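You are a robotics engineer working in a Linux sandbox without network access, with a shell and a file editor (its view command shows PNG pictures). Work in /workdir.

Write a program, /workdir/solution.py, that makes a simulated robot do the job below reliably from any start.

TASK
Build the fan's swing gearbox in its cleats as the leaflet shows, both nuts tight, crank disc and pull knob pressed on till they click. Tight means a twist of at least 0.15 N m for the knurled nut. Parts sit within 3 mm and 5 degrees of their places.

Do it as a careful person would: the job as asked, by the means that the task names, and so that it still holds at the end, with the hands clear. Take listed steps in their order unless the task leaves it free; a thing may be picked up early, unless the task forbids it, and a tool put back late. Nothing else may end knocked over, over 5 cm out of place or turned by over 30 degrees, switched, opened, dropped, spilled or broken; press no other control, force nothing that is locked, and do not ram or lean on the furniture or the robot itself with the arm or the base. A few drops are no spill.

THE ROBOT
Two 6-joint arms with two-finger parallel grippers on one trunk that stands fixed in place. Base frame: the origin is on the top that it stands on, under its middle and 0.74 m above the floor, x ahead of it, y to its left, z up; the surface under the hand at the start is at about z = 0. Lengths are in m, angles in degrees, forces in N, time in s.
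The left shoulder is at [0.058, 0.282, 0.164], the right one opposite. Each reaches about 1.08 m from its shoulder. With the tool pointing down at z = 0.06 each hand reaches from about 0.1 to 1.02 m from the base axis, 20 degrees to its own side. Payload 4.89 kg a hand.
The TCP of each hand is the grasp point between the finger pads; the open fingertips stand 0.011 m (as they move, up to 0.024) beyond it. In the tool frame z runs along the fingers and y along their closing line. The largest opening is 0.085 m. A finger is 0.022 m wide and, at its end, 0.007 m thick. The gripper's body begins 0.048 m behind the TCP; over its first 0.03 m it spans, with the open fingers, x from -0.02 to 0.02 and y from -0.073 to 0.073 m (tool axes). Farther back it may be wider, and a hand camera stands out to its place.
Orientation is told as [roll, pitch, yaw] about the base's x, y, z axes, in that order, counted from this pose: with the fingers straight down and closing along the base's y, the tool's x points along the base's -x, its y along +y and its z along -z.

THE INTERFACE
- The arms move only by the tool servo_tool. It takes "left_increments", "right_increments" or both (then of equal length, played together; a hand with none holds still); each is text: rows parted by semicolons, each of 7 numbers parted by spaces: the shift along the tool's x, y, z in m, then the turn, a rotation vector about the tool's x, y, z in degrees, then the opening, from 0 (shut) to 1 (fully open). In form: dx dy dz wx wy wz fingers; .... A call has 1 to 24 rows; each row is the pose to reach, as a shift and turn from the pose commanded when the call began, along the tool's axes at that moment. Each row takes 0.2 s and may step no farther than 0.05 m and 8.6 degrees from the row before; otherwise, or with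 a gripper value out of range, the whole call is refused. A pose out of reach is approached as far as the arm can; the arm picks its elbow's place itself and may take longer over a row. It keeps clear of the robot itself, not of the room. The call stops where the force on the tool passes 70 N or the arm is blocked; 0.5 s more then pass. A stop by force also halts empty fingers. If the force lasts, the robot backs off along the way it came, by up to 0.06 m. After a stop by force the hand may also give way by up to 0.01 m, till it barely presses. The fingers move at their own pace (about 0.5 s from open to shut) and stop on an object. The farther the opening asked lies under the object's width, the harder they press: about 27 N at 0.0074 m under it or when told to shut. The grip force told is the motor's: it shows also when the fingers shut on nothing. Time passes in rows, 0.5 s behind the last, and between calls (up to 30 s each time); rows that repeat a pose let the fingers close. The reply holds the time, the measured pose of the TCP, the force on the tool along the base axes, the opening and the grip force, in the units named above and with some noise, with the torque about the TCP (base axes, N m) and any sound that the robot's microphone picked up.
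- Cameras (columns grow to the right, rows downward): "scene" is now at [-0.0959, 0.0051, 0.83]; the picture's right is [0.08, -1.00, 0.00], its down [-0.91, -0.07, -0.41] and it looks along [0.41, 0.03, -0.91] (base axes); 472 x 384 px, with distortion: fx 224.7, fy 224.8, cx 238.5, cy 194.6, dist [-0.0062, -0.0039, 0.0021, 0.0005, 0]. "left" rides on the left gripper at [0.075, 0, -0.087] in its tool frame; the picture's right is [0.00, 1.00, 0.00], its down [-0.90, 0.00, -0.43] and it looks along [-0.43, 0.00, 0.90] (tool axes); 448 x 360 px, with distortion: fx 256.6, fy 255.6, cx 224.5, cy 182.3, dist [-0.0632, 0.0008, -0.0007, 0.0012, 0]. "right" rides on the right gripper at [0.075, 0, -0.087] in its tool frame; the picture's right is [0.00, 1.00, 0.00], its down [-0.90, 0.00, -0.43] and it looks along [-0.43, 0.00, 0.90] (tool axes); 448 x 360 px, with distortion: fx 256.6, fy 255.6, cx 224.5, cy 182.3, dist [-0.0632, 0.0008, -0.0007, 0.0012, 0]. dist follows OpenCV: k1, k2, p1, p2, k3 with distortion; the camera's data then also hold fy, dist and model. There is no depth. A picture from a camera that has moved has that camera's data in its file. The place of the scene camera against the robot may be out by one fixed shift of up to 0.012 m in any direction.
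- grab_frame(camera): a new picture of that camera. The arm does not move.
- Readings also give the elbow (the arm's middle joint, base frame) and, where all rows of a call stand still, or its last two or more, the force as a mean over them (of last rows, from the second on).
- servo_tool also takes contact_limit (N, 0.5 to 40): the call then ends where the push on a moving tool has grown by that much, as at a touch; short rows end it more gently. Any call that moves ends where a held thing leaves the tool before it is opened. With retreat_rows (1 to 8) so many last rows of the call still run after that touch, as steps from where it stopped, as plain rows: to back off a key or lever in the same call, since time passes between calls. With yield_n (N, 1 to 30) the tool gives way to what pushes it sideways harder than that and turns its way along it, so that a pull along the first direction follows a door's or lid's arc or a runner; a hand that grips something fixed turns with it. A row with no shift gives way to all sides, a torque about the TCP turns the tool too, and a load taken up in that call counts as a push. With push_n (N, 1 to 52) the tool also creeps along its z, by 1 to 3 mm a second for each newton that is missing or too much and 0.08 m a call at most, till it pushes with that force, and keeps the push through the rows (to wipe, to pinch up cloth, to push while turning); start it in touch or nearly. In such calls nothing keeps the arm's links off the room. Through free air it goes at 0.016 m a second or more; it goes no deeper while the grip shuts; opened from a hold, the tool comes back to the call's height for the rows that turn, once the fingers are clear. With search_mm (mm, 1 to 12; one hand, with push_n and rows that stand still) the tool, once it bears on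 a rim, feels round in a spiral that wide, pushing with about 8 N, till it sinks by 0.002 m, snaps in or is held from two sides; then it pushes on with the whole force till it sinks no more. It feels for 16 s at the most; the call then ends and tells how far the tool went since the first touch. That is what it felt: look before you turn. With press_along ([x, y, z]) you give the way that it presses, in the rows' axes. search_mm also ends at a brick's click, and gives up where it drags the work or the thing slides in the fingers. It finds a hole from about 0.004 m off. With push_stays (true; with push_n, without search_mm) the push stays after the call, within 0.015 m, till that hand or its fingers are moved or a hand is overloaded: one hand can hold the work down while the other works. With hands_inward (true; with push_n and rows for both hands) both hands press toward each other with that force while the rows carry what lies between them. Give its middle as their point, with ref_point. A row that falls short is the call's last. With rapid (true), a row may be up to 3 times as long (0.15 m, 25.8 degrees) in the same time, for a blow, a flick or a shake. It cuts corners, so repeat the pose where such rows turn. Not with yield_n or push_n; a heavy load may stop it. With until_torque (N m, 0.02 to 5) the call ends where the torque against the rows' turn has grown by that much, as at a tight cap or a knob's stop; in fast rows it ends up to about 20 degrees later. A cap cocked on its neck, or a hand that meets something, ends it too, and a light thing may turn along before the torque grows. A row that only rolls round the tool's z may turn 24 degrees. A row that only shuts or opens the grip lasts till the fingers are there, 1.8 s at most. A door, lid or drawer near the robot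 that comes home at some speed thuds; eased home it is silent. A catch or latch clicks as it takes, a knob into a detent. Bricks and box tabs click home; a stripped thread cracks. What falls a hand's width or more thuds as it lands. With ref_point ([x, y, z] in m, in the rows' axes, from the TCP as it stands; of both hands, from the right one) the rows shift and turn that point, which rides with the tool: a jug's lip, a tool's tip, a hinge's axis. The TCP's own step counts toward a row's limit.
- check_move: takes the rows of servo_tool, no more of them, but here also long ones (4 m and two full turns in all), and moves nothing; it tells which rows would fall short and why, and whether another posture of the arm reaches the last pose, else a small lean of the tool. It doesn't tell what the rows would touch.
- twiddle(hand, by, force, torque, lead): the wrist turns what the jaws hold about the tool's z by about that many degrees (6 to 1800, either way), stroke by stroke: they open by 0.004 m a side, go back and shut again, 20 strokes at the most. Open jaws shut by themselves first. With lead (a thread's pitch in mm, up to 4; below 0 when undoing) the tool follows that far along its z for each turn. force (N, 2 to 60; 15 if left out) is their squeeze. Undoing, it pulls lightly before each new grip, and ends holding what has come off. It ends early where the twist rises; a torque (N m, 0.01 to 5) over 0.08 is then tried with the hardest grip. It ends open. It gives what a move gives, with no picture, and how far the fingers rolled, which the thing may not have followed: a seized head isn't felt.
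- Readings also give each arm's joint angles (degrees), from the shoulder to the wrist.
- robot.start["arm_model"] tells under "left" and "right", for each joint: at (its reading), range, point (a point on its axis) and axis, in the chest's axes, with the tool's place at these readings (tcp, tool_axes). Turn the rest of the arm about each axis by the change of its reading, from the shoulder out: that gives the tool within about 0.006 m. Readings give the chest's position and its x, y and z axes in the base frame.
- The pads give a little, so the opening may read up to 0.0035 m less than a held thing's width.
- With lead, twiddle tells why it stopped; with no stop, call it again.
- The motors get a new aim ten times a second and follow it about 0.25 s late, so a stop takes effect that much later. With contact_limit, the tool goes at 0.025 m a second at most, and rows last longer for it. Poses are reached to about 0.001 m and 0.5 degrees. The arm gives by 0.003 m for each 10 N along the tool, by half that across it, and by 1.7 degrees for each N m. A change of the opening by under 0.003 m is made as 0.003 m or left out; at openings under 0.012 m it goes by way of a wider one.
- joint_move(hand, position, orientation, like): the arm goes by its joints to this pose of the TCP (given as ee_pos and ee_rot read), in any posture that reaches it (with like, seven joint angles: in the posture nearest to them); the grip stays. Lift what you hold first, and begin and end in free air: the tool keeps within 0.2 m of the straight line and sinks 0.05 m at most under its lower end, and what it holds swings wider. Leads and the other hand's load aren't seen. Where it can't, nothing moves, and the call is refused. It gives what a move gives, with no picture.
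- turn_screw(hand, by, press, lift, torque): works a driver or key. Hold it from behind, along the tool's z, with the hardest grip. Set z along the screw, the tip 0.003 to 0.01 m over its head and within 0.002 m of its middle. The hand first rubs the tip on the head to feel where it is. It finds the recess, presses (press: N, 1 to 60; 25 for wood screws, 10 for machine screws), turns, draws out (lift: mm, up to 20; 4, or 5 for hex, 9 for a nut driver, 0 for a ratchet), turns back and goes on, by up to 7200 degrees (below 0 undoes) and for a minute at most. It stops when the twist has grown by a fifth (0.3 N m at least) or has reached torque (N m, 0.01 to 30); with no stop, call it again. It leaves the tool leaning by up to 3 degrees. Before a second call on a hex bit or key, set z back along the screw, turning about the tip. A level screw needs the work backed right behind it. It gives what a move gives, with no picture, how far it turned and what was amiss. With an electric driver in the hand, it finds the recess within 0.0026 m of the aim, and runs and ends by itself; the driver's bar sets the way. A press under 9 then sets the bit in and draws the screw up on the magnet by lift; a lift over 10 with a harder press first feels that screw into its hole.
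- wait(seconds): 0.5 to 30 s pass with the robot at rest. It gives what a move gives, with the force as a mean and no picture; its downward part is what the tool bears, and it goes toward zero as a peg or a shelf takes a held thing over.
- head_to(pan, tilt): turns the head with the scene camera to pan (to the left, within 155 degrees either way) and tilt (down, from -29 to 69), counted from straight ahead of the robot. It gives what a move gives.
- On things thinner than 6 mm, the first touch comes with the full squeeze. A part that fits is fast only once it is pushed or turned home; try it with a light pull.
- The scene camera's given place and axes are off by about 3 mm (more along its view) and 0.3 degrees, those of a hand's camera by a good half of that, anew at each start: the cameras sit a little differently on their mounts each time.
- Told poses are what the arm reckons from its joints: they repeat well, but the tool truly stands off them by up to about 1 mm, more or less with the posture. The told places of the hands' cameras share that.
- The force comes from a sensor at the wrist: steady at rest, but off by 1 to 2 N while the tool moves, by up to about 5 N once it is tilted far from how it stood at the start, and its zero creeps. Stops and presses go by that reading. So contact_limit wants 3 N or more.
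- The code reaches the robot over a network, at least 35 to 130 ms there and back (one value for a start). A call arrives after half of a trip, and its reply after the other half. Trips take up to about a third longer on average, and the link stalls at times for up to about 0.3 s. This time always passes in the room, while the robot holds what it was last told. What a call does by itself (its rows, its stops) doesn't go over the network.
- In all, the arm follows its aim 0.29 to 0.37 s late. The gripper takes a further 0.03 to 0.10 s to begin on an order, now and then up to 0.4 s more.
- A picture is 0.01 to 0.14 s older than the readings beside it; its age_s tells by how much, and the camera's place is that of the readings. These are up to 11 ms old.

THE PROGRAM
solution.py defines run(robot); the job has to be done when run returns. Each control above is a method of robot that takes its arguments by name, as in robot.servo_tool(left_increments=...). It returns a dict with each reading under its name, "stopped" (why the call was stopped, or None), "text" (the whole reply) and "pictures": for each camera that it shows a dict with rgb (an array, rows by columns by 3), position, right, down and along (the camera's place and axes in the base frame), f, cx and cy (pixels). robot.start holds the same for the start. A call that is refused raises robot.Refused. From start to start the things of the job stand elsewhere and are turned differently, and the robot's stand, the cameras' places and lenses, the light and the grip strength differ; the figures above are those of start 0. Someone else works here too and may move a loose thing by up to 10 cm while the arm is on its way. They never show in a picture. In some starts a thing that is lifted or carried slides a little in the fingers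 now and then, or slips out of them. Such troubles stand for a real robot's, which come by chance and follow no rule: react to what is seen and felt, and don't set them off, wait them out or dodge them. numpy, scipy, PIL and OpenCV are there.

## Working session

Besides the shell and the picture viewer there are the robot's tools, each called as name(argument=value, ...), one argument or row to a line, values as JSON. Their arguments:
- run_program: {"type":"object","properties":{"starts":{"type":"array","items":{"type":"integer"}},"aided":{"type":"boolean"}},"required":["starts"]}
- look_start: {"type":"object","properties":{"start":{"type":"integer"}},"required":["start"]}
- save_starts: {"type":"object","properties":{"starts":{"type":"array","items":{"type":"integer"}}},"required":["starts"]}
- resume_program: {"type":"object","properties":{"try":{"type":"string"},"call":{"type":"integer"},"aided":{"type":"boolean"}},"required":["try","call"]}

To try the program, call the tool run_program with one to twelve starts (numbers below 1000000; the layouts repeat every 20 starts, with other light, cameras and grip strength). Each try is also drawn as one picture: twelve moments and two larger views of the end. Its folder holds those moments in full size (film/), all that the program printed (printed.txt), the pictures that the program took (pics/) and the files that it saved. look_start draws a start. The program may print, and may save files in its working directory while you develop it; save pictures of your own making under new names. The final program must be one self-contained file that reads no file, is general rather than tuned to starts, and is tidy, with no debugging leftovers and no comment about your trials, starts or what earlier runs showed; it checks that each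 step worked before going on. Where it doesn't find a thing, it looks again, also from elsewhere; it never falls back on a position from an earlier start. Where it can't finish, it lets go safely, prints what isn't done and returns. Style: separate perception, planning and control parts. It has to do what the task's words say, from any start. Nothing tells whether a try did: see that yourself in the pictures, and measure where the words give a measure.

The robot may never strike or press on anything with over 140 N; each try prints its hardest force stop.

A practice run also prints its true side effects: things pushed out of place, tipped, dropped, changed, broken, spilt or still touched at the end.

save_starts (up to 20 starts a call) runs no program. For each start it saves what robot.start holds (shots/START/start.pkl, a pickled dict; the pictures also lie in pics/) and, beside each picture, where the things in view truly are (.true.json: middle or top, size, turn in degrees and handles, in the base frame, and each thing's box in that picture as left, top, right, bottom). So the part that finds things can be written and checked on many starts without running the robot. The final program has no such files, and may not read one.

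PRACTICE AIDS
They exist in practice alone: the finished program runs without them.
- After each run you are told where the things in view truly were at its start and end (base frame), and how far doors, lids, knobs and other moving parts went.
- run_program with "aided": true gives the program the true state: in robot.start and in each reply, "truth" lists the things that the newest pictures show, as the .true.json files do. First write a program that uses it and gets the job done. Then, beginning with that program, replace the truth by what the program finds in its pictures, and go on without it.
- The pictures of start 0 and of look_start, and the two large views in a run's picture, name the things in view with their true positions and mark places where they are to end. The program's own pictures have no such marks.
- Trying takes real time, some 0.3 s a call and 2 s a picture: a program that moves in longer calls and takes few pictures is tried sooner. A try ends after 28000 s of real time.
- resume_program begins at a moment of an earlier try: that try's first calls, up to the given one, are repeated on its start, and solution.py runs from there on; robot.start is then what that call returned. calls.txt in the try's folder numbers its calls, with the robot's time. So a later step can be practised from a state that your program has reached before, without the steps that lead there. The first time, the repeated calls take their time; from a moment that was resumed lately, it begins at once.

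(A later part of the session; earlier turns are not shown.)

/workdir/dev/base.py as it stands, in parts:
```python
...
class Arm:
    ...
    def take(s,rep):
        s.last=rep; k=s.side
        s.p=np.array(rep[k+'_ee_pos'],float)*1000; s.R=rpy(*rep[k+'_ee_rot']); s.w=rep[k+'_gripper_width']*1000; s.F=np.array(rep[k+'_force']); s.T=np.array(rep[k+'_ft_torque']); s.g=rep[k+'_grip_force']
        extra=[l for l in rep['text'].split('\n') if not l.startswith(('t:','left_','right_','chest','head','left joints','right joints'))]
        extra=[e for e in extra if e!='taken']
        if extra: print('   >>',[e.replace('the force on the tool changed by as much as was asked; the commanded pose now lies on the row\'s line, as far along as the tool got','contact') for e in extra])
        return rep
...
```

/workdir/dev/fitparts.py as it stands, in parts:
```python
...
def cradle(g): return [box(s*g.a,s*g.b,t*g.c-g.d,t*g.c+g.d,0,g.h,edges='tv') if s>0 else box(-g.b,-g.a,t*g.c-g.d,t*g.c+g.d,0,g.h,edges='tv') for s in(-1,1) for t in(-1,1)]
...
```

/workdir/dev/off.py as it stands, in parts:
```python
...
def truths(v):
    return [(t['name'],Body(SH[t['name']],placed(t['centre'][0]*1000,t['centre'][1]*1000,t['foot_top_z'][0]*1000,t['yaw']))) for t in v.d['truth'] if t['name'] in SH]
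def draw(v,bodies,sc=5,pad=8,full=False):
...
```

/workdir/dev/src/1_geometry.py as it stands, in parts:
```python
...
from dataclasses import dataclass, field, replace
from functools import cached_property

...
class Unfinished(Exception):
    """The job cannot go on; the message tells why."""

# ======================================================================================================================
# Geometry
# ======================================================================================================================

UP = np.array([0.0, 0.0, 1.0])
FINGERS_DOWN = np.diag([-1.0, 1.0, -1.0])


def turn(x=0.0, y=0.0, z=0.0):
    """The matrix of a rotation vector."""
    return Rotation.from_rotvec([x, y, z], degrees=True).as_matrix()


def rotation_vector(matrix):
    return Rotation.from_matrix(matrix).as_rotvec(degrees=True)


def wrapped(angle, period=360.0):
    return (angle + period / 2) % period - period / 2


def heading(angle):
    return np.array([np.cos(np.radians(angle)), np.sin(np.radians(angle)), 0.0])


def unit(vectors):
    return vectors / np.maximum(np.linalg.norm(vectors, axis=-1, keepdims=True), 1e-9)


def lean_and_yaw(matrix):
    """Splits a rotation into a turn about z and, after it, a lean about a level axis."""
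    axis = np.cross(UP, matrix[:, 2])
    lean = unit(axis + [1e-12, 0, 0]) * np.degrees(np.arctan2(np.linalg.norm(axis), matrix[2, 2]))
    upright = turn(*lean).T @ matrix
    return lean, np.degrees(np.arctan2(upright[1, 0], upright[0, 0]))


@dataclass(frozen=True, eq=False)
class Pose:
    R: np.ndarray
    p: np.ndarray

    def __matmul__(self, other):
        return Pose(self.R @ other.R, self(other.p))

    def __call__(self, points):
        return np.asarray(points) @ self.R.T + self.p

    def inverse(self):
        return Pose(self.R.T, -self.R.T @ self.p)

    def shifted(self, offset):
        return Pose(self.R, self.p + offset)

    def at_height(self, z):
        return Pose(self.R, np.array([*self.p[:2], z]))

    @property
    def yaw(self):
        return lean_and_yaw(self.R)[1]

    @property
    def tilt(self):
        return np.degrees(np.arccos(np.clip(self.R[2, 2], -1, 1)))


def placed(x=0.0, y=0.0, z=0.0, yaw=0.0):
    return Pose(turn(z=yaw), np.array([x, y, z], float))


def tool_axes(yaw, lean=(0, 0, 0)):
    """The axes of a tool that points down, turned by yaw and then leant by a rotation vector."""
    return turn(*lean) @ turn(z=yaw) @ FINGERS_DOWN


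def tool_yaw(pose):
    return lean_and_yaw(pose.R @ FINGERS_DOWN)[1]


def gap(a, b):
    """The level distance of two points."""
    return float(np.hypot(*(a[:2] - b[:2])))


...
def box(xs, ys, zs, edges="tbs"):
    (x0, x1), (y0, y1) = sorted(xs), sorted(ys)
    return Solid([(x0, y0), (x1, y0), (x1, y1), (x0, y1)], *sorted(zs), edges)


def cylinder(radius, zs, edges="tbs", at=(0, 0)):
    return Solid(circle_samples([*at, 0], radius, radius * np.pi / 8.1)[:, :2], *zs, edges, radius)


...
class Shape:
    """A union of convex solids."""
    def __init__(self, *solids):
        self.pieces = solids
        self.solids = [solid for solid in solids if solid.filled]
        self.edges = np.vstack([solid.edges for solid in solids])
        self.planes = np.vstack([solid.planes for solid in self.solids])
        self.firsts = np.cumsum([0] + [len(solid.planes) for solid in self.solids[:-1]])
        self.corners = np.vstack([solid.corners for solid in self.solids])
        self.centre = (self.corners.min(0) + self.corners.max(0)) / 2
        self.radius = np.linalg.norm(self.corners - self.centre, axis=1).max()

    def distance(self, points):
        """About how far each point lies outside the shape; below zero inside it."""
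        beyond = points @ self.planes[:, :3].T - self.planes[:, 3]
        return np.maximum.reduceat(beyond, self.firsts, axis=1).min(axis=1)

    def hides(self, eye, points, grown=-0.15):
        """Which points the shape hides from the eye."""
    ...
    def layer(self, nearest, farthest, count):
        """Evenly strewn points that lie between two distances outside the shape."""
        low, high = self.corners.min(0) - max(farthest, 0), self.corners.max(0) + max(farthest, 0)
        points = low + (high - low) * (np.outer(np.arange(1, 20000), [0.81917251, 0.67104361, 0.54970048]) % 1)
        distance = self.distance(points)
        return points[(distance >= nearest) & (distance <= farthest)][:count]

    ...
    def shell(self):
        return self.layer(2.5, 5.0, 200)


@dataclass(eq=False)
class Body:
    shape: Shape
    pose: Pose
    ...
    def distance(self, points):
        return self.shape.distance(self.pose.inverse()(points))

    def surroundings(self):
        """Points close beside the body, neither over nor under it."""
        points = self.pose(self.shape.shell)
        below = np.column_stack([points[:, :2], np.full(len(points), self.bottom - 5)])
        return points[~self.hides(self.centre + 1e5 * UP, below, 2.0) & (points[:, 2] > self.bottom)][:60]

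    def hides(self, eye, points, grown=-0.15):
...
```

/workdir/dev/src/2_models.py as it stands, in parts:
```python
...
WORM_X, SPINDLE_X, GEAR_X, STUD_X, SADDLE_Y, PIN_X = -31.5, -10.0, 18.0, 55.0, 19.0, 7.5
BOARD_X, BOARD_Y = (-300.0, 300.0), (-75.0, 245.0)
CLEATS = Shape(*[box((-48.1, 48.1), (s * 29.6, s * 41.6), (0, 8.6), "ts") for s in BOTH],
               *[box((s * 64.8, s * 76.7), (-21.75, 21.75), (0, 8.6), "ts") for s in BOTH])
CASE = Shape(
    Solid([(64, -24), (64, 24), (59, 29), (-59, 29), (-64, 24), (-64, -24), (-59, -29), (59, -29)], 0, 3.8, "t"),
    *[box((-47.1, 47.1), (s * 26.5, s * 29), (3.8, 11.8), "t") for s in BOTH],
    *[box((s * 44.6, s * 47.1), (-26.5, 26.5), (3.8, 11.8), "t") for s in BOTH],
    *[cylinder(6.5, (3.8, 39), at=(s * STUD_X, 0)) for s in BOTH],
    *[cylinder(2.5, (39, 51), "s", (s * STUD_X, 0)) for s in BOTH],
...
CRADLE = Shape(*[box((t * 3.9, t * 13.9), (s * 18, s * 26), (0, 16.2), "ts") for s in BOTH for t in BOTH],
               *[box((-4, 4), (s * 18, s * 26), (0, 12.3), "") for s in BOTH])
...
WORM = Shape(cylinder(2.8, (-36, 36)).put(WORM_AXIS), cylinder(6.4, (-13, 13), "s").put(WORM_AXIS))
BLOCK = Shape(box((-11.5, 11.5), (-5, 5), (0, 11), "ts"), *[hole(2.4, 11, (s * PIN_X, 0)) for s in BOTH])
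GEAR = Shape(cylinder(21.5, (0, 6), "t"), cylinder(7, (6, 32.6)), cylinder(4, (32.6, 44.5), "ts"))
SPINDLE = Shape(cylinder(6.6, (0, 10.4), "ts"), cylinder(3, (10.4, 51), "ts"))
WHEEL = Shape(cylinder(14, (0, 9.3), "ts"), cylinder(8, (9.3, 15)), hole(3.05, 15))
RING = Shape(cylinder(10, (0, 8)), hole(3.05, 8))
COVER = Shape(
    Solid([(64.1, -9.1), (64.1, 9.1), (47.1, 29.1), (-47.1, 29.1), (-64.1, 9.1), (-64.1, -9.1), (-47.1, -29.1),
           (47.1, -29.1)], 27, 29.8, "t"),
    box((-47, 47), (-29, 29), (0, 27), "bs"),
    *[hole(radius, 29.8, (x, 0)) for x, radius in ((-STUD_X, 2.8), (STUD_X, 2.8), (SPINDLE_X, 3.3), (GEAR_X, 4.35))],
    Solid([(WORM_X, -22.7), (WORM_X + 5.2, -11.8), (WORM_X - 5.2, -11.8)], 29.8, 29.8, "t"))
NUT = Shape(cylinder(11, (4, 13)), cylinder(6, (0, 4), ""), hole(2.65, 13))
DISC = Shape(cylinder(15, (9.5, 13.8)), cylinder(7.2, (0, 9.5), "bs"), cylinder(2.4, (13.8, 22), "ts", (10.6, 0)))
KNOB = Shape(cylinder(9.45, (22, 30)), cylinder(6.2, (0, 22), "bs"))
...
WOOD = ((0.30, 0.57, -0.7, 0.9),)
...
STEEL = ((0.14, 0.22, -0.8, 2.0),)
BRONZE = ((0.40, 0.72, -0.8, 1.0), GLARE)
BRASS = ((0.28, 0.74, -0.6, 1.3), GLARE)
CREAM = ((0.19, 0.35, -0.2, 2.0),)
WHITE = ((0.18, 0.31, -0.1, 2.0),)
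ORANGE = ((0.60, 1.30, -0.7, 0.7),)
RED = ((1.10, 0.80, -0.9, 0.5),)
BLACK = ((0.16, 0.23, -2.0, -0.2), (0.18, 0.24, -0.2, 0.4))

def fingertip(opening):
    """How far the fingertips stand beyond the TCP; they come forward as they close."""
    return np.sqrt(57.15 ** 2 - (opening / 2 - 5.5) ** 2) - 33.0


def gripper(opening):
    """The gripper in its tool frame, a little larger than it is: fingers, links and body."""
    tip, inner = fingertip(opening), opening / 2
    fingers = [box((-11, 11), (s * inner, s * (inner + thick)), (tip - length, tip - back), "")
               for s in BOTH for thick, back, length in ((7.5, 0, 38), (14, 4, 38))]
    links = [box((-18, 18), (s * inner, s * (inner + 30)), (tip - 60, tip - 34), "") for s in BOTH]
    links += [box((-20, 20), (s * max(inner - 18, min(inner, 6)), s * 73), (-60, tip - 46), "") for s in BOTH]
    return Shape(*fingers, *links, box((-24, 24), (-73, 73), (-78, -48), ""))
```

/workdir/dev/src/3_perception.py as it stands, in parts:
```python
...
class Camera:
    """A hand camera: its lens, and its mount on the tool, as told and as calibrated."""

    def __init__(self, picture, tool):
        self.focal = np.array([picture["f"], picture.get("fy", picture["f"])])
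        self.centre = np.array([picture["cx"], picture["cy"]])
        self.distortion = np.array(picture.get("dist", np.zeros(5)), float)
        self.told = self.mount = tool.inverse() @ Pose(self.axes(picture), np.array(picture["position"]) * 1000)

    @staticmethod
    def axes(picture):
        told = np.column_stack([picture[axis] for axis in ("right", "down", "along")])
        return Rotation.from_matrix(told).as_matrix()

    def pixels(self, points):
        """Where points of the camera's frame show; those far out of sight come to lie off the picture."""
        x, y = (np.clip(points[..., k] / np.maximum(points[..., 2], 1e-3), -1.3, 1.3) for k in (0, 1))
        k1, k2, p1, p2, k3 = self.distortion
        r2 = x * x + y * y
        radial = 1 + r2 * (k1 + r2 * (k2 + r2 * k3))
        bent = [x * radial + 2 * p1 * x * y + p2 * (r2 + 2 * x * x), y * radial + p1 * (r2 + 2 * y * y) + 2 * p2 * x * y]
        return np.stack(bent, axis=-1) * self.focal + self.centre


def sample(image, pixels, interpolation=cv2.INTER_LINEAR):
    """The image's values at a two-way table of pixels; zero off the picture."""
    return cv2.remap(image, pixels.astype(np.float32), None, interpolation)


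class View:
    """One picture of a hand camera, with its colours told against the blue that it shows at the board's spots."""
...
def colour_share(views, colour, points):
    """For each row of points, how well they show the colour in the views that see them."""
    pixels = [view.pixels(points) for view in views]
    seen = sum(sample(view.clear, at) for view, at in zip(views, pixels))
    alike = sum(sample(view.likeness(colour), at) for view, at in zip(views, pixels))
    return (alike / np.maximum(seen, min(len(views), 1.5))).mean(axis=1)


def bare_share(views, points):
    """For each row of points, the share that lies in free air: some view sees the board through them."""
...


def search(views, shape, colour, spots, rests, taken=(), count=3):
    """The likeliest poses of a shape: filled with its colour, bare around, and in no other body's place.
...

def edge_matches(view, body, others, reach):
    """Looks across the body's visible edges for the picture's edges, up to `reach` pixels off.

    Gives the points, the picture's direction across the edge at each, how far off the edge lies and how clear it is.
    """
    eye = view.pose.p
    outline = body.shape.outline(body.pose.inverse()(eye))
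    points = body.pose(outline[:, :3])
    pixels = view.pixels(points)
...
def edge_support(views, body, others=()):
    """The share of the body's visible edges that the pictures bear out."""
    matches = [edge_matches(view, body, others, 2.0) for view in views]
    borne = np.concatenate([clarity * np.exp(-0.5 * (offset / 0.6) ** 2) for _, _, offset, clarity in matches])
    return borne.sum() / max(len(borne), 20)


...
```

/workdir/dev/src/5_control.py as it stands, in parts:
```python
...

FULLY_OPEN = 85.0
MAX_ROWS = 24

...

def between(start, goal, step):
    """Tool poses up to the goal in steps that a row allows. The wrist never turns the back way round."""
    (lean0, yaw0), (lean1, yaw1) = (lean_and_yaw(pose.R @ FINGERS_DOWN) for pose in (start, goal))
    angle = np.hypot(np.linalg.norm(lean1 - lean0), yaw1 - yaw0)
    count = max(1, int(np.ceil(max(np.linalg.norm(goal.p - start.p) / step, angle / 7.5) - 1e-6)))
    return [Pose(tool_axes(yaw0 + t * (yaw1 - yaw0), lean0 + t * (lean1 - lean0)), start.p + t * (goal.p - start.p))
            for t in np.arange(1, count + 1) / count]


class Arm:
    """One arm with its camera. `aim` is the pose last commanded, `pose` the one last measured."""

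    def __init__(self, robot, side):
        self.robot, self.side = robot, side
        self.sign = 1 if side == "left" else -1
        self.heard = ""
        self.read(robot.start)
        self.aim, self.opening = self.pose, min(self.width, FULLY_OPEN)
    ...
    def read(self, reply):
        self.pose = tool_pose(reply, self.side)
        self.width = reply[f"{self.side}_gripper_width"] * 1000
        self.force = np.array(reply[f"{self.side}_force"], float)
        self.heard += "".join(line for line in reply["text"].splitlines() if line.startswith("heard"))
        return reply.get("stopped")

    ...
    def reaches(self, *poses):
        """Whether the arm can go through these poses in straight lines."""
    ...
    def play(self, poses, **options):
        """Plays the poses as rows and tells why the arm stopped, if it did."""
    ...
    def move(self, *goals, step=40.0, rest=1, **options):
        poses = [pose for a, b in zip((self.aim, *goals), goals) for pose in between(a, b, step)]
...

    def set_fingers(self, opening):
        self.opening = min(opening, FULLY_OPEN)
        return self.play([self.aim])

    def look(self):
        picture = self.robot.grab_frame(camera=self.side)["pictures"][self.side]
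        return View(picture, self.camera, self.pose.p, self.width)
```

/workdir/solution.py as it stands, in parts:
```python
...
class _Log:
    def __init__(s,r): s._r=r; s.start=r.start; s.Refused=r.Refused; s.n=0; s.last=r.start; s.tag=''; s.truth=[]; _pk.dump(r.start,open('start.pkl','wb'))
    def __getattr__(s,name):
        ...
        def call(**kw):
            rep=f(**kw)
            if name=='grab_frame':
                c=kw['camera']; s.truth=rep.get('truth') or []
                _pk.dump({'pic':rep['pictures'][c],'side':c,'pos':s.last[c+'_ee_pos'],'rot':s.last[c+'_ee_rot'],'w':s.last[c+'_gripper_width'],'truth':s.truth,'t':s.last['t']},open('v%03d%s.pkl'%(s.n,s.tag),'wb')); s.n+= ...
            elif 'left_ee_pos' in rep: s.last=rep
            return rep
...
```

View /tmp/a.png

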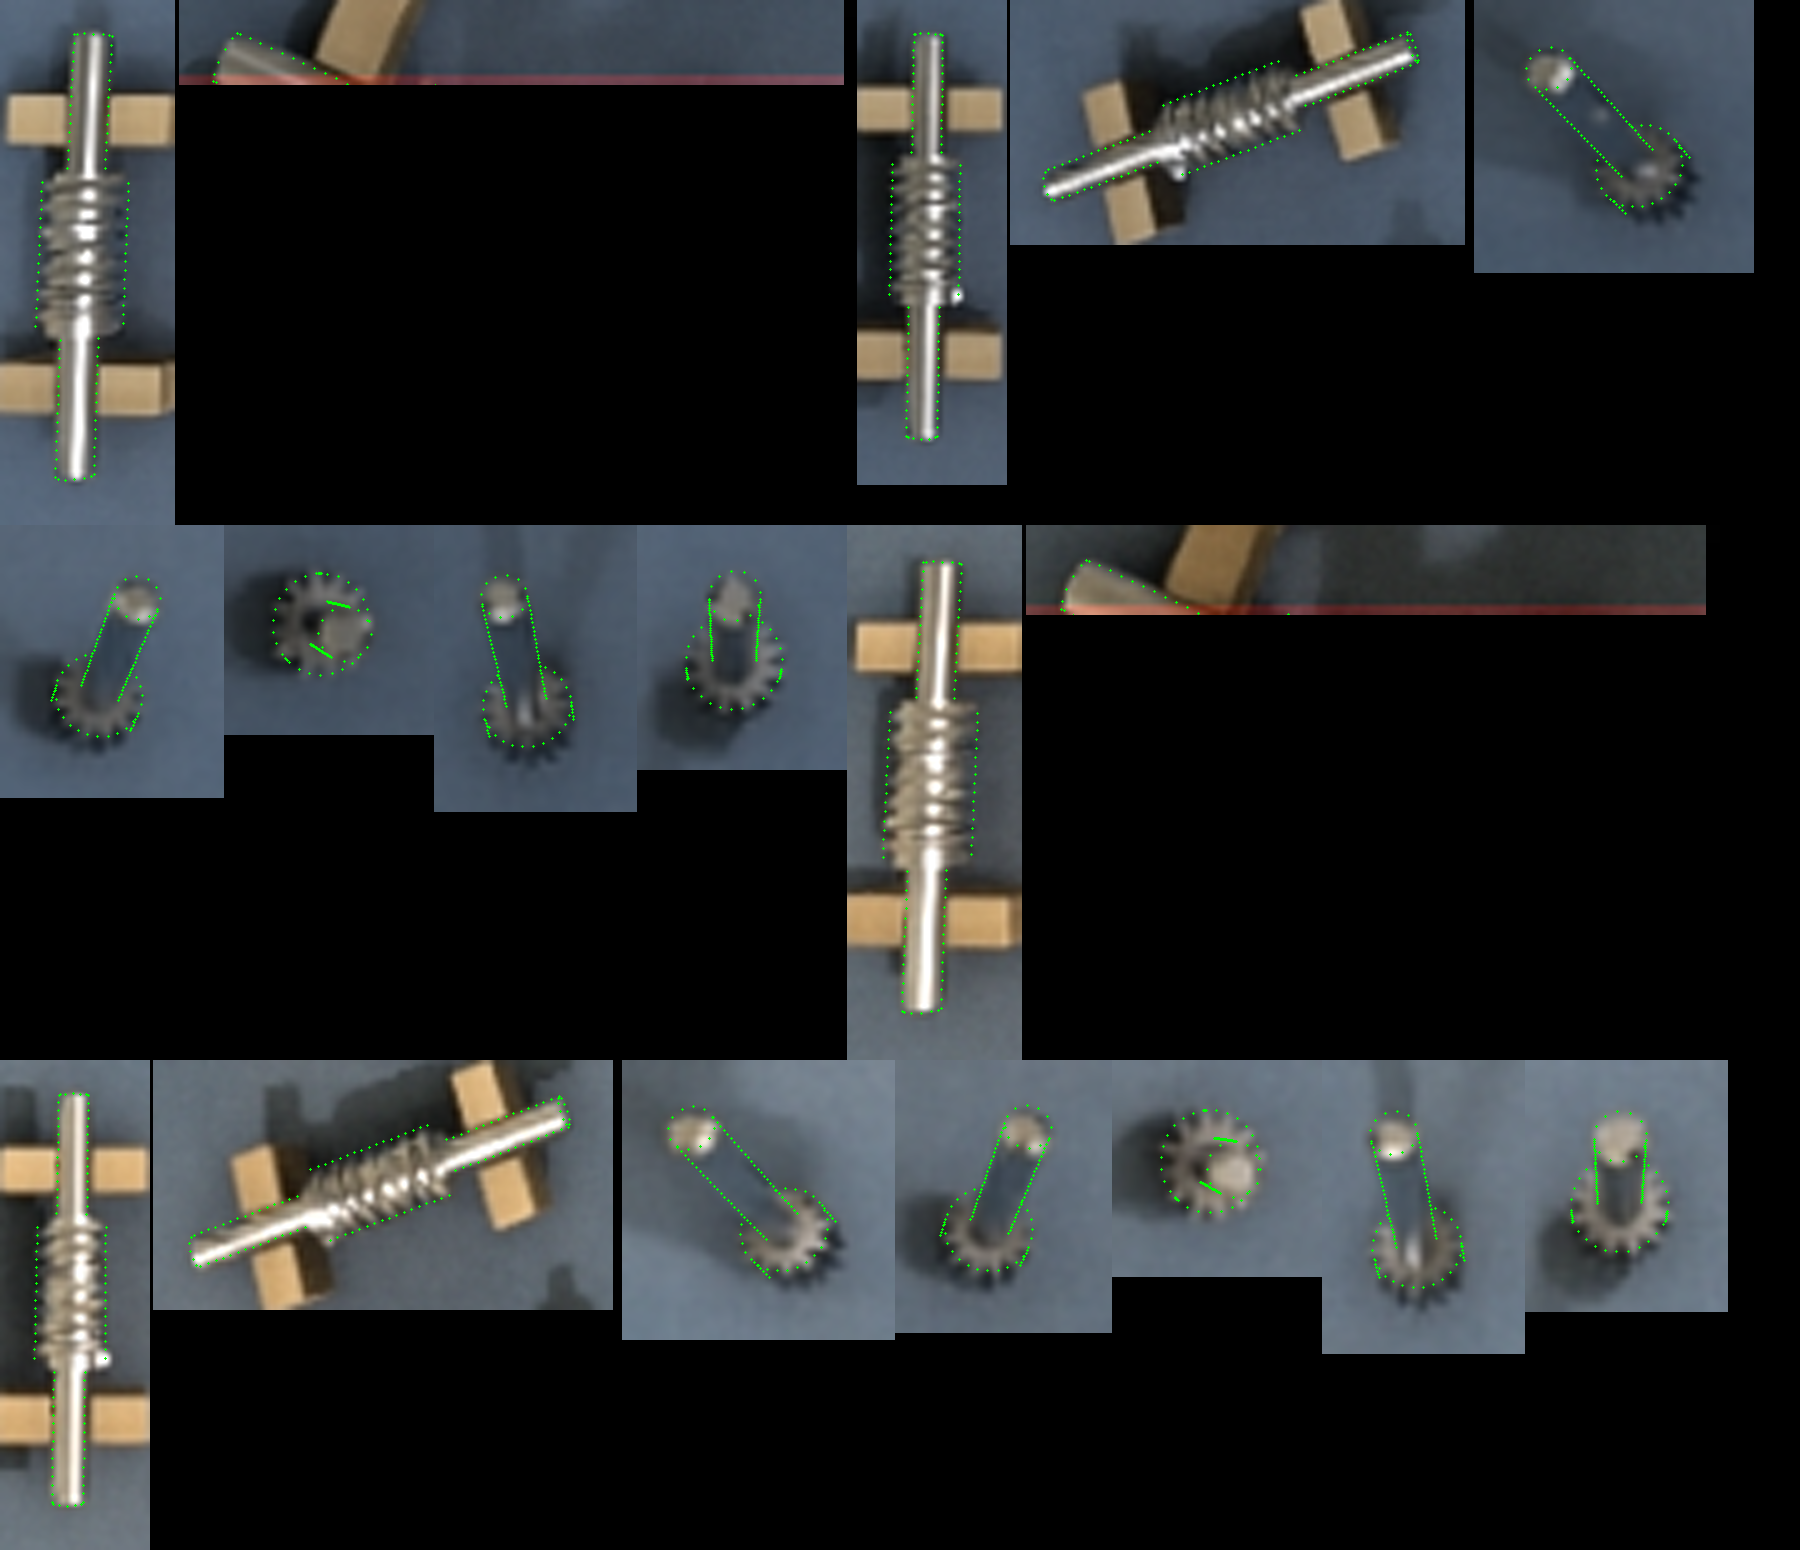

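```bash
cd /workdir; python - <<'E'
s=open('dev/src/2_models.py').read()
s=s.replace('SPINDLE = Shape(cylinder(6.6, (0, 10.4), "ts"), cylinder(3, (10.4, 51), "ts"))','SPINDLE = Shape(cylinder(6.6, (0, 10.4), "ts"), cylinder(3, (10.4, 50.5), "s"), cylinder(2.6, (50.5, 51), "t"))')
s=s.replace('''

def fingertip''','''

@dataclass(frozen=True, eq=False)
class Part:
    """A kind of part: how it looks, how it is held and how it goes on."""
    name: str
    shape: Shape
    colour: tuple
    width: float            # between the pads
    tip: float              # of the fingertips over its foot when it is held
    lead: float             # over its seat where it first meets what guides it
    proud: float = 0.0      # over its seat where it rests before it is fastened
    fastening: str = ""     # "thread" or "snap"
    across: float = None    # the direction in which the fingers must close, if it matters
    period: float = 0.0     # the turn that leaves it the same; none for a round part
    lookalike: float = 0.0  # the turn that leaves its outline much the same
    bulk: tuple = ()        # width and tip of a coarser hold for moving it about, where that is another


WORM_SHAFT = Part("worm shaft", WORM, STEEL, 72, 1.5, 6, across=90, period=180, lookalike=180)
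BEARING_BLOCK = Part("bearing block", BLOCK, BRONZE, 22.7, 3, 6.5, across=0, period=180, lookalike=180)
CRANK_GEAR = Part("large crank gear", GEAR, CREAM, 14, 18, 16)
PINION_SPINDLE = Part("pinion spindle", SPINDLE, STEEL, 6, 34, 8)
WORM_WHEEL = Part("worm wheel", WHEEL, ORANGE, 16, 10.5, 41, bulk=(28, 2))
CLUTCH_RING = Part("clutch ring", RING, RED, 19.8, 1.8, 26)
GEARBOX_COVER = Part("cover", COVER, CREAM, 58, 14, 27, across=90, period=360, lookalike=180)
KNURLED_NUT = Part("knurled nut", NUT, BRASS, 22.7, 4, 9, 5.0, "thread")
CRANK_DISC = Part("crank disc", DISC, BLACK, 29.4, 7, 9, 1.3, "snap", period=360, lookalike=15)
PULL_KNOB = Part("pull knob", KNOB, WHITE, 18.9, 20, 10, 1.3, "snap")


@dataclass(frozen=True, eq=False)
class Step:
    part: Part
    seat: Pose


LEAFLET = [
    Step(WORM_SHAFT, placed(WORM_X, 0, 13.6)),
    Step(BEARING_BLOCK, placed(WORM_X, SADDLE_Y, 23)),
    Step(BEARING_BLOCK, placed(WORM_X, -SADDLE_Y, 23)),
    Step(CRANK_GEAR, placed(GEAR_X, 0, 6)),
    Step(PINION_SPINDLE, placed(SPINDLE_X, 0, 5)),
    Step(WORM_WHEEL, placed(SPINDLE_X, 0, 15)),
    Step(CLUTCH_RING, placed(SPINDLE_X, 0, 30)),
    Step(GEARBOX_COVER, placed(0, 0, 12)),
    Step(KNURLED_NUT, placed(STUD_X, 0, 42)),
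    Step(KNURLED_NUT, placed(-STUD_X, 0, 42)),
    Step(CRANK_DISC, placed(GEAR_X, 0, 42)),
    Step(PULL_KNOB, placed(SPINDLE_X, 0, 46)),
]
FULLY_OPEN = 85.0


def fingertip''')
s=s.replace('''    return Shape(*fingers, *links, box((-24, 24), (-73, 73), (-78, -48), ""))
''','''    return Shape(*fingers, *links, box((-24, 24), (-73, 73), (-78, -48), ""))


@lru_cache(maxsize=None)
def hand(opening):
    """The gripper with its camera and the wrist behind it."""
    return Shape(*gripper(opening).solids, box((20, 100), (-30, 30), (-115, -68), ""), cylinder(48, (-220, -78), ""))
''')
open('dev/src/2_models.py','w').write(s)

s=open('dev/src/1_geometry.py').read()
s=s.replace('import cached_property','import cached_property, lru_cache').replace('        self.pieces = solids\n','')
s=s.replace('''        return self.layer(2.5, 5.0, 200)
''','''        return self.layer(2.5, 5.0, 200)

    @cached_property
    def skin(self):
        return np.vstack([self.corners, self.edges[:, :3], self.layer(-0.5, 0.0, int(12 * self.radius))])
''')
open('dev/src/1_geometry.py','w').write(s)

s=open('dev/src/3_perception.py').read()
a=s.index('def edge_matches'); 
s=s[:a]+'''def seen_edges(view, body, others):
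    """The body's edge samples that a view sees: points, pixels, the way across the edge, and each one's worth."""
    eye = view.pose.p
    outline = body.shape.outline(body.pose.inverse()(eye))
    points = body.pose(outline[:, :3])
    pixels = view.pixels(points)
    along = view.pixels(points + outline[:, 3:] @ body.pose.R.T) - pixels
    seen = sample(view.clear, pixels[None])[0] > 0.99
    for other in others:
        if other is not body and seen.any():
            seen[seen] = ~other.hides(eye, points[seen])
    worth = np.minimum(np.linalg.norm(along[seen], axis=1), 1.0)
    return points[seen], pixels[seen], unit(along[seen])[:, ::-1] * [-1, 1], worth


def clarity(slope):
    return np.clip((slope - 0.25) / 0.6, 0, 1)


def nearest_edges(view, pixels, across, reach):
    """Looks across from each pixel for the picture's edge: how far off it lies, and how clear it is."""
    if not len(pixels):
        return np.empty(0), np.empty(0)
    steps = np.arange(-reach - 0.75, reach + 0.76, 0.25)
    lines = pixels[:, None] + steps[:, None] * across[:, None]
    along = across[:, None, ::-1] * [1, -1]
    profile = np.mean([sample(view.shades, lines + side * along, cv2.INTER_CUBIC) for side in (-0.8, 0, 0.8)], axis=0)
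    slope, steps = np.linalg.norm(profile[:, 4:] - profile[:, :-4], axis=2), steps[3:-3]
    before, at, after = slope[:, :-2], slope[:, 1:-1], slope[:, 2:]
    merit = ((at >= before) & (at > after)) * np.sqrt(at) * np.exp(-0.5 * (steps / (0.6 * reach)) ** 2)
    row, peak = np.arange(len(pixels)), merit.argmax(axis=1)
    before, at, after = before[row, peak], at[row, peak], after[row, peak]
    offset = steps[peak] + 0.125 * np.clip((before - after) / np.minimum(before - 2 * at + after, -1e-6), -1, 1)
    return offset, clarity(at) * (merit.max(axis=1) > 0)


def edge_support(views, body, others=()):
    """The share of the body's visible edges that the pictures bear out."""
    borne = total = 0.0
    for view in views:
        _, pixels, across, worth = seen_edges(view, body, others)
        offset, clear = nearest_edges(view, pixels, across, 2.0)
        borne += np.sum(worth * clear * np.exp(-0.5 * (offset / 0.6) ** 2))
        total += worth.sum()
    return borne / max(total, 20)


def slide(views, body, shifts, others=()):
    """Shifts the body by that one of the shifts which lays most of its edges on the pictures' edges."""
    merit = np.zeros(len(shifts))
    for view in views:
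        points, _, across, worth = seen_edges(view, body, others)
        if len(points):
            pixels = view.pixels(shifts[:, None] + points)
            slope, cross = (np.linalg.norm(sample(view.shades, pixels + way) - sample(view.shades, pixels - way), axis=2)
                            for way in (across * 0.7, across[:, ::-1] * [0.7, -0.7]))
            merit += (np.tanh(np.maximum(slope - cross, 0) / 1.5) * sample(view.clear, pixels)) @ worth
    body.pose = body.pose.shifted(shifts[merit.argmax()])
    return body


def fit(views, bodies, spread, others=(), reaches=(3, 2, 1.5, 1.5), frame=None, mount_spread=np.zeros(6)):
    """Moves the bodies, as one, till their edges lie on the pictures' edges.

    `spread` tells how far they may be off, in three shifts and three turns of the frame (the base's axes at the first
    body, unless given). With `mount_spread` the camera's mount is calibrated along with them.
    """
    frame = frame or placed(*bodies[0].pose.p)
    starts, camera = [body.pose for body in bodies], views[0].camera
    spreads = np.concatenate([spread, mount_spread])
    mounted = camera.told.inverse() @ camera.mount
    change = np.concatenate([np.zeros(6), mounted.p, rotation_vector(mounted.R)])
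    for reach in reaches:
        rows, offsets, trust = [], [], []
        for view, body in itertools.product(views, bodies):
            points, pixels, across, worth = seen_edges(view, body, [*bodies, *others])
            offset, clear = nearest_edges(view, pixels, across, reach)
            pull = np.column_stack([np.sum((view.pixels(points + d) - view.pixels(points - d)) * across, axis=1)
                                    for d in np.eye(3) / 2])
            rows.append(np.hstack([sign * block @ pivot.R for sign, pivot in ((1, frame), (-1, view.pose))
                                   for block in (pull, np.radians(np.cross(points - pivot.p, pull)))]))
            offsets.append(offset)
            trust.append(2 * worth * clear)
        rows, offsets, trust = np.vstack(rows) * spreads, np.concatenate(offsets), np.concatenate(trust)
        step, so_far = np.zeros(12), change / np.where(spreads > 0, spreads, np.inf)
        for scale in (reach, reach / 2, reach / 4, reach / 5):
            weighted = rows.T * trust / (1 + ((offsets - rows @ step) / scale) ** 2)
            step = np.linalg.solve(weighted @ rows + np.eye(12), weighted @ offsets - so_far)
        change += step * spreads
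        for body, start in zip(bodies, starts):
            body.pose = frame @ Pose(turn(*change[3:6]), change[:3]) @ frame.inverse() @ start
        if np.any(mount_spread):
            camera.mount = camera.told @ Pose(turn(*change[9:]), change[6:9])


def grid(frame, xs, ys, spacing):
    """Spots in a rectangle of a frame's x-y plane."""
    return frame([(x, y, 0.0) for x in np.arange(xs[0], xs[1] + 1e-6, spacing)
                  for y in np.arange(ys[0], ys[1] + 1e-6, spacing)])


def find_case(views):
    """The rough pose of the case, by its four cleats, or None."""
    spots = grid(placed(z=20), (80, 750), (-550, 550), 5)
    found = []
    for pose in search(views, CLEATS, WOOD, spots, [placed(yaw=yaw) for yaw in range(0, 180, 6)]):
        cleats = Body(CLEATS, pose)
        fit(views, [cleats], (9, 9, 5, 0, 0, 5), reaches=(5, 4, 3, 2, 1.5))
        found.append((edge_support(views, cleats), cleats.pose))
    support, pose = max(found, key=lambda entry: entry[0], default=(0, None))
    return pose if support > 0.35 else None


def calibrate(views, rough, board_height=None):
    """Calibrates a hand camera on the empty case in its cleats, and gives their pose."""
    start = rough if board_height is None else rough.at_height(board_height)
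    spread, mount_spread = (9, 9, 9 if board_height is None else 0, 0, 0, 5), (2, 2, 3, 0.3, 0.3, 0.3)
    cleats = Body(CLEATS, start)
    fit(views, [cleats], spread, reaches=(8, 6, 4, 3), mount_spread=mount_spread)
    case = max((Body(CASE, cleats.pose @ placed(yaw=yaw)) for yaw in (0, 180)),
               key=lambda body: edge_support(views, body, [cleats]))
    fit(views, [case, cleats], spread, mount_spread=mount_spread)
    if edge_support(views, case, [cleats]) < 0.4:
        raise Unfinished("the case does not show clearly")
    return case.pose


def recognise(views, shape, colour, poses, others, period=0.0, lookalike=0.0):
    """Of the rough poses, the body that the pictures bear out best, or None."""
    found = []
    for pose in poses:
        body = slide(views, Body(shape, pose), grid(placed(), (-6, 6), (-6, 6), 1), others)
        spread = (3, 3, 0.1, 0, 0, 10 if period else 0)
        fit(views, [body], spread, others)
        if period > lookalike:
            body = max((Body(shape, body.pose @ placed(yaw=yaw)) for yaw in np.arange(0, period, lookalike)),
                       key=lambda turned: edge_support(views, turned, others))
            fit(views, [body], spread, others)
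        edges = edge_support(views, body, others)
        filled = colour_share(views, colour, body.pose(shape.core)[None])[0]
        bare = bare_share(views, body.surroundings()[None])[0]
        if edges > 0.36 and filled > 0.35 and bare > 0.5:
            found.append((edges + 0.3 * (filled + bare), body))
    return max(found, key=lambda entry: entry[0], default=(0, None))[1]


def find(views, shape, colour, spots, others, period=0.0, lookalike=0.0):
    """A thing that stands at one of the spots, or None."""
    rests = [placed(yaw=yaw) for yaw in np.arange(0, max(lookalike, 1), 15 if shape.radius < 25 else 7.5)]
    return recognise(views, shape, colour, search(views, shape, colour, spots, rests, others), others, period, lookalike)


def measure_hold(view, part, hold):
    """Where the part sits in the tool's frame, starting from where it should; and how well the picture bears it out."""
    pads = view.tool @ placed(*hold([0, 0, part.tip + 4]))
    body = Body(part.shape, view.tool @ hold)
    fit([view], [body], (1.0, 0.2, 0.4, 2, 3, 0.3 if part.across is None else 1), frame=pads)
    return view.tool.inverse() @ body.pose, edge_support([view], body)


class Bench:
    """What is known to stand on the board, in the base frame as the working arm reckons it."""

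    def __init__(self, pose):
        self.cleats, self.case, self.cradle = Body(CLEATS, pose), Body(CASE, pose), None
        self.loose, self.fitted = {}, {}

    def bodies(self, without=None):
        known = [self.cleats, self.case, self.cradle, *self.loose.values(), *self.fitted.values()]
        return [body for body in known if body is not None and body is not without]

    @property
    def level(self):
        return self.cleats.pose.p[2]

    def spots(self, spacing, margin=0.0):
        return grid(self.cleats.pose, *(np.add(span, (margin, -margin)) for span in (BOARD_X, BOARD_Y)), spacing)

    def seat(self, step):
        return self.case.pose @ step.seat

    def shift_to(self, pose):
        """Moves all that is known along with the cleats."""
        motion = pose @ self.cleats.pose.inverse()
        for body in self.bodies():
            body.pose = motion @ body.pose

    def confirm(self, views, step):
        """Measures a loose part anew where it was last seen. It is forgotten if it is not there."""
        part, known = step.part, self.loose.pop(step, None)
        body = known and recognise(views, part.shape, part.colour, [known.pose], self.bodies(), part.period, part.period)
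        if body:
            self.loose[step] = body
        return body

    def discover(self, views):
        """Searches the pictures for all that is missing."""
        spots = self.spots(3)
        self.cradle = self.cradle or find(views, CRADLE, WOOD, spots, self.bodies(), 180, 180)
        missing = [step for step in LEAFLET if step not in self.loose and step not in self.fitted]
        for step in sorted(missing, key=lambda step: -step.part.shape.radius):
            part, body = step.part, None
            if part is WORM_SHAFT and self.cradle:
                body = recognise(views, WORM, STEEL, [self.cradle.pose.shifted(8.8 * UP)], self.bodies(), 180, 180)
            body = body or find(views, part.shape, part.colour, spots, self.bodies(), part.period, part.lookalike)
            if body:
                self.loose[step] = body

    def follow_case(self, views):
        """Measures the case anew, since it has some play in its cleats."""
        cover = [body for body in self.fitted.values() if body.shape is COVER]
        fit(views, [self.case, *cover], (0.7, 0.7, 0, 0, 0, 0.7), self.bodies(), reaches=(2, 1.5, 1.5))
        for step, body in self.fitted.items():
            body.pose = self.seat(step)

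    def misfit(self, views, step):
        """Measures a part on its seat: its body, its shift and its turn from there; None if it does not show there."""
        part, seat = step.part, self.seat(step)
        others = self.bodies(without=self.fitted.get(step))
        body = slide(views, Body(part.shape, seat), np.outer(np.arange(0, part.lead + 2, 0.5), UP), others)
        fit(views, [body], (1, 1, 2, 2, 2, 5 if part.period else 0), others)
        if edge_support(views, body, others) < 0.3:
            return None
        off = seat.inverse() @ body.pose
        return body, float(np.linalg.norm(off.p)), float(np.linalg.norm(rotation_vector(off.R)))


'''
open('dev/src/3_perception.py','w').write(s)

s=open('dev/src/5_control.py').read()
s=s.replace('FULLY_OPEN = 85.0\n','')
a=s.index('def between'); b=s.index('class Arm'); between=s[a:b]; s=s[:a]+s[b:]
a=s.index('    def set_fingers')
s=s[:a]+'''    def set_fingers(self, opening):
        self.opening = float(np.clip(opening, 0, FULLY_OPEN))
        self.play([self.aim])

    def settle(self, goal, point=(0, 0, 0)):
        """Goes to the goal and trims the aim, in the steps that the motors take, till a point of the tool is right."""
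        if self.move(goal):
            return False
        for _ in range(4):
            twist = np.round(rotation_vector(goal.R @ self.pose.R.T) * 1.4) / 2
            shift = np.round((goal(point) - Pose(turn(*twist) @ self.pose.R, self.pose.p)(point)) * 0.85)
            if not twist.any() and not shift.any():
                break
            self.move(Pose(turn(*twist) @ self.aim.R, self.aim.p + shift))
        return True

    def descend(self, depth, limit, step=1.0):
        """Goes straight down and tells whether something stopped it with a push of `limit`."""
        return bool(self.move(self.aim.shifted(-depth * UP), step=step, contact_limit=limit))

    def rise(self, height, step=5.0):
        return self.move(self.aim.shifted(height * UP), step=step, rest=0)

    def twiddle(self, by, lead, torque):
        """Turns what is between the jaws. Gives how far they rolled and why they stopped; they end open."""
        reply = self.robot.twiddle(hand=self.side, by=by, force=15, torque=torque, lead=lead)
        stopped = self.read(reply)
        self.aim, self.opening = self.pose, min(self.width, FULLY_OPEN)
        return abs(float(reply.get("fingers rolled", 0))), stopped

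    def look(self, board):
        picture = self.robot.grab_frame(camera=self.side)["pictures"][self.side]
        return View(picture, self.camera, self.pose.p, self.width, board)


'''
open('dev/src/5_control.py','w').write(s)

open('dev/src/4_planning.py','w').write('''# ======================================================================================================================
# Planning
# ======================================================================================================================

HEADROOM = 10.0       # kept over the tallest thing in travel
PICK_SPARE = 12.0     # by which the fingers are wider than a part when they go for it
RELEASE_SPARE = 5.0   # and when they let it go
MIN_CLEARANCE = 0.6
MAX_YAW = 140.0


'''+between+'''def routes(start, goal, hanging, floor):
    """Ways up, across and down on which the hanging points stay over the floor: straight, then wider of the robot."""
    level = floor - min((hanging @ pose.R[2]).min() for pose in [start, *between(start, goal, np.inf)])
    first, last = (pose.at_height(max(pose.p[2], level)) for pose in (start, goal))
    yield [first, last, goal]
    across = between(first, last, 20)
    for wider in (60, 120):
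        yield [first, across[len(across) // 2].shifted([wider, 0, 0]), last, goal]


def view_poses(target, yaw, distance, floor, leans):
    """Tool poses that point the fingers, and so the camera, at a target: for each lean, away from the robot."""
    for lean in leans:
        axes = tool_axes(yaw, (0, lean, 0))
        pose = Pose(axes, target - axes[:, 2] * distance)
        too_low = floor - pose(hand(FULLY_OPEN).corners)[:, 2].min()
        yield pose.shifted(max(too_low, 0) * axes[:, 2] / axes[2, 2])


class Clutter:
    """The things near a place that the hand must keep off."""

    def __init__(self, bodies, place, level):
        points = np.vstack([body.pose(body.shape.skin) for body in bodies])
        self.points, self.level = points[np.linalg.norm(points[:, :2] - place[:2], axis=1) < 130], level

    def clearance(self, tool, *openings):
        """How far the hand stays off the things, up to 5 mm; below zero if it meets one, or the board."""
        if min(tool(hand(opening).corners)[:, 2].min() for opening in openings) < self.level + 0.5:
            return -1.0
        local = tool.inverse()(self.points)
        return min(hand(opening).distance(local).min(initial=5.0) for opening in openings)


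@dataclass(frozen=True, eq=False)
class Grasp:
    """A way to take a part and put it somewhere: the tool's pose at the pick and the part's pose at the end."""
    pick: Pose
    hold: Pose
    goal: Pose
    width: float
    spare: float
    cost: float

    @property
    def put(self):
        return self.goal @ self.hold.inverse()


def holding_poses(part, body, width, tip, lean=0.0, shifts=(0.0,)):
    """Tool poses that hold an upright part, each with its cost. A lean is about the line on which the fingers close."""
    yaws = np.arange(-135, 136, 15.0) if part.across is None else \\
        wrapped(body.pose.yaw + part.across + np.array([-90, 90]))
    for yaw, shift in itertools.product(yaws[np.abs(yaws) <= MAX_YAW], shifts):
        axes = tool_axes(yaw, heading(yaw + 90) * lean)
        corner = 11 * abs(np.sin(np.radians(lean)))
        tips = body.pose([0, 0, tip]) + heading(yaw) * shift
        tips[2] = max(tips[2], body.bottom + 1.2 + corner)
        yield Pose(axes, tips - axes[:, 2] * fingertip(width)), abs(yaw) / 90 + abs(shift) / 3 + abs(lean) / 10


def pick_options(part, body, clutter, width, poses):
    """Of the holding poses, those with room for the fingers: pose, spare opening and cost."""
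    for pose, cost in poses:
        for spare, penalty in ((min(PICK_SPARE, FULLY_OPEN - width - 2), 0), (RELEASE_SPARE, 2)):
            room = clutter.clearance(pose, width, width + spare)
            if room >= MIN_CLEARANCE:
                yield pose, spare, cost + penalty + (5 - room) / 2
                break


def fitting_grasps(bench, step):
    """The upright grasps that have room both where the part is and on its seat, the best first."""
    part, body, seat = step.part, bench.loose[step], bench.seat(step)
    at_pick, at_seat = (Clutter(bench.bodies(without=body), place, bench.level) for place in (body.pose.p, seat.p))
    poses = holding_poses(part, body, part.width, part.tip, shifts=(0, -3.5, 3.5))
    grasps, rooms = [], {}
    for pick, spare, cost in pick_options(part, body, at_pick, part.width, poses):
        hold = pick.inverse() @ body.pose
        for yaw in np.arange(0, 360, part.period) if part.period else np.arange(0, 360, 15) + body.pose.yaw - seat.yaw:
            grasp = Grasp(pick, hold, seat @ placed(yaw=yaw), part.width, spare, 0)
            key = put_yaw, _ = round(tool_yaw(grasp.put)), round(hold.p[0])
            if abs(put_yaw) <= MAX_YAW and key not in rooms:
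                rooms[key] = at_seat.clearance(grasp.put, part.width, part.width + RELEASE_SPARE)
            if rooms.get(key, -1) >= MIN_CLEARANCE:
                swing = abs(put_yaw - tool_yaw(pick))
                grasps.append(replace(grasp, cost=cost + (5 - rooms[key]) + abs(put_yaw) / 180 + swing / 120))
    return sorted(grasps, key=lambda grasp: grasp.cost)


def free_spots(bench, near, radius, without=None):
    """Bare places on the board, well apart: those roomy enough for a part and the fingers, the nearest first."""
    spots = bench.spots(20, margin=radius + 25)
    room = np.min([np.linalg.norm(spots[:, None, :2] - body.pose(body.shape.corners)[:, :2], axis=2).min(axis=1)
                   if body.shape.radius < 30 else body.distance(spots + 3 * UP) for body in bench.bodies(without)], axis=0)
    chosen = []
    for spot in sorted(spots[room > radius + 28], key=lambda spot: gap(spot, near)):
        if all(gap(spot, other) > 35 for other in chosen):
            chosen.append(spot)
    return chosen


def moving_grasps(bench, step, spot):
    """Grasps, leaning if need be, that set a part down upright at a spot, turned as on its seat; the best first."""
    part, body = step.part, bench.loose[step]
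    width, tip = part.bulk or (part.width, part.tip)
    at_pick, at_spot = (Clutter(bench.bodies(without=body), place, bench.level) for place in (body.pose.p, spot))
    grasps = []
    for lean in (0, -15, 15, -25, 25):
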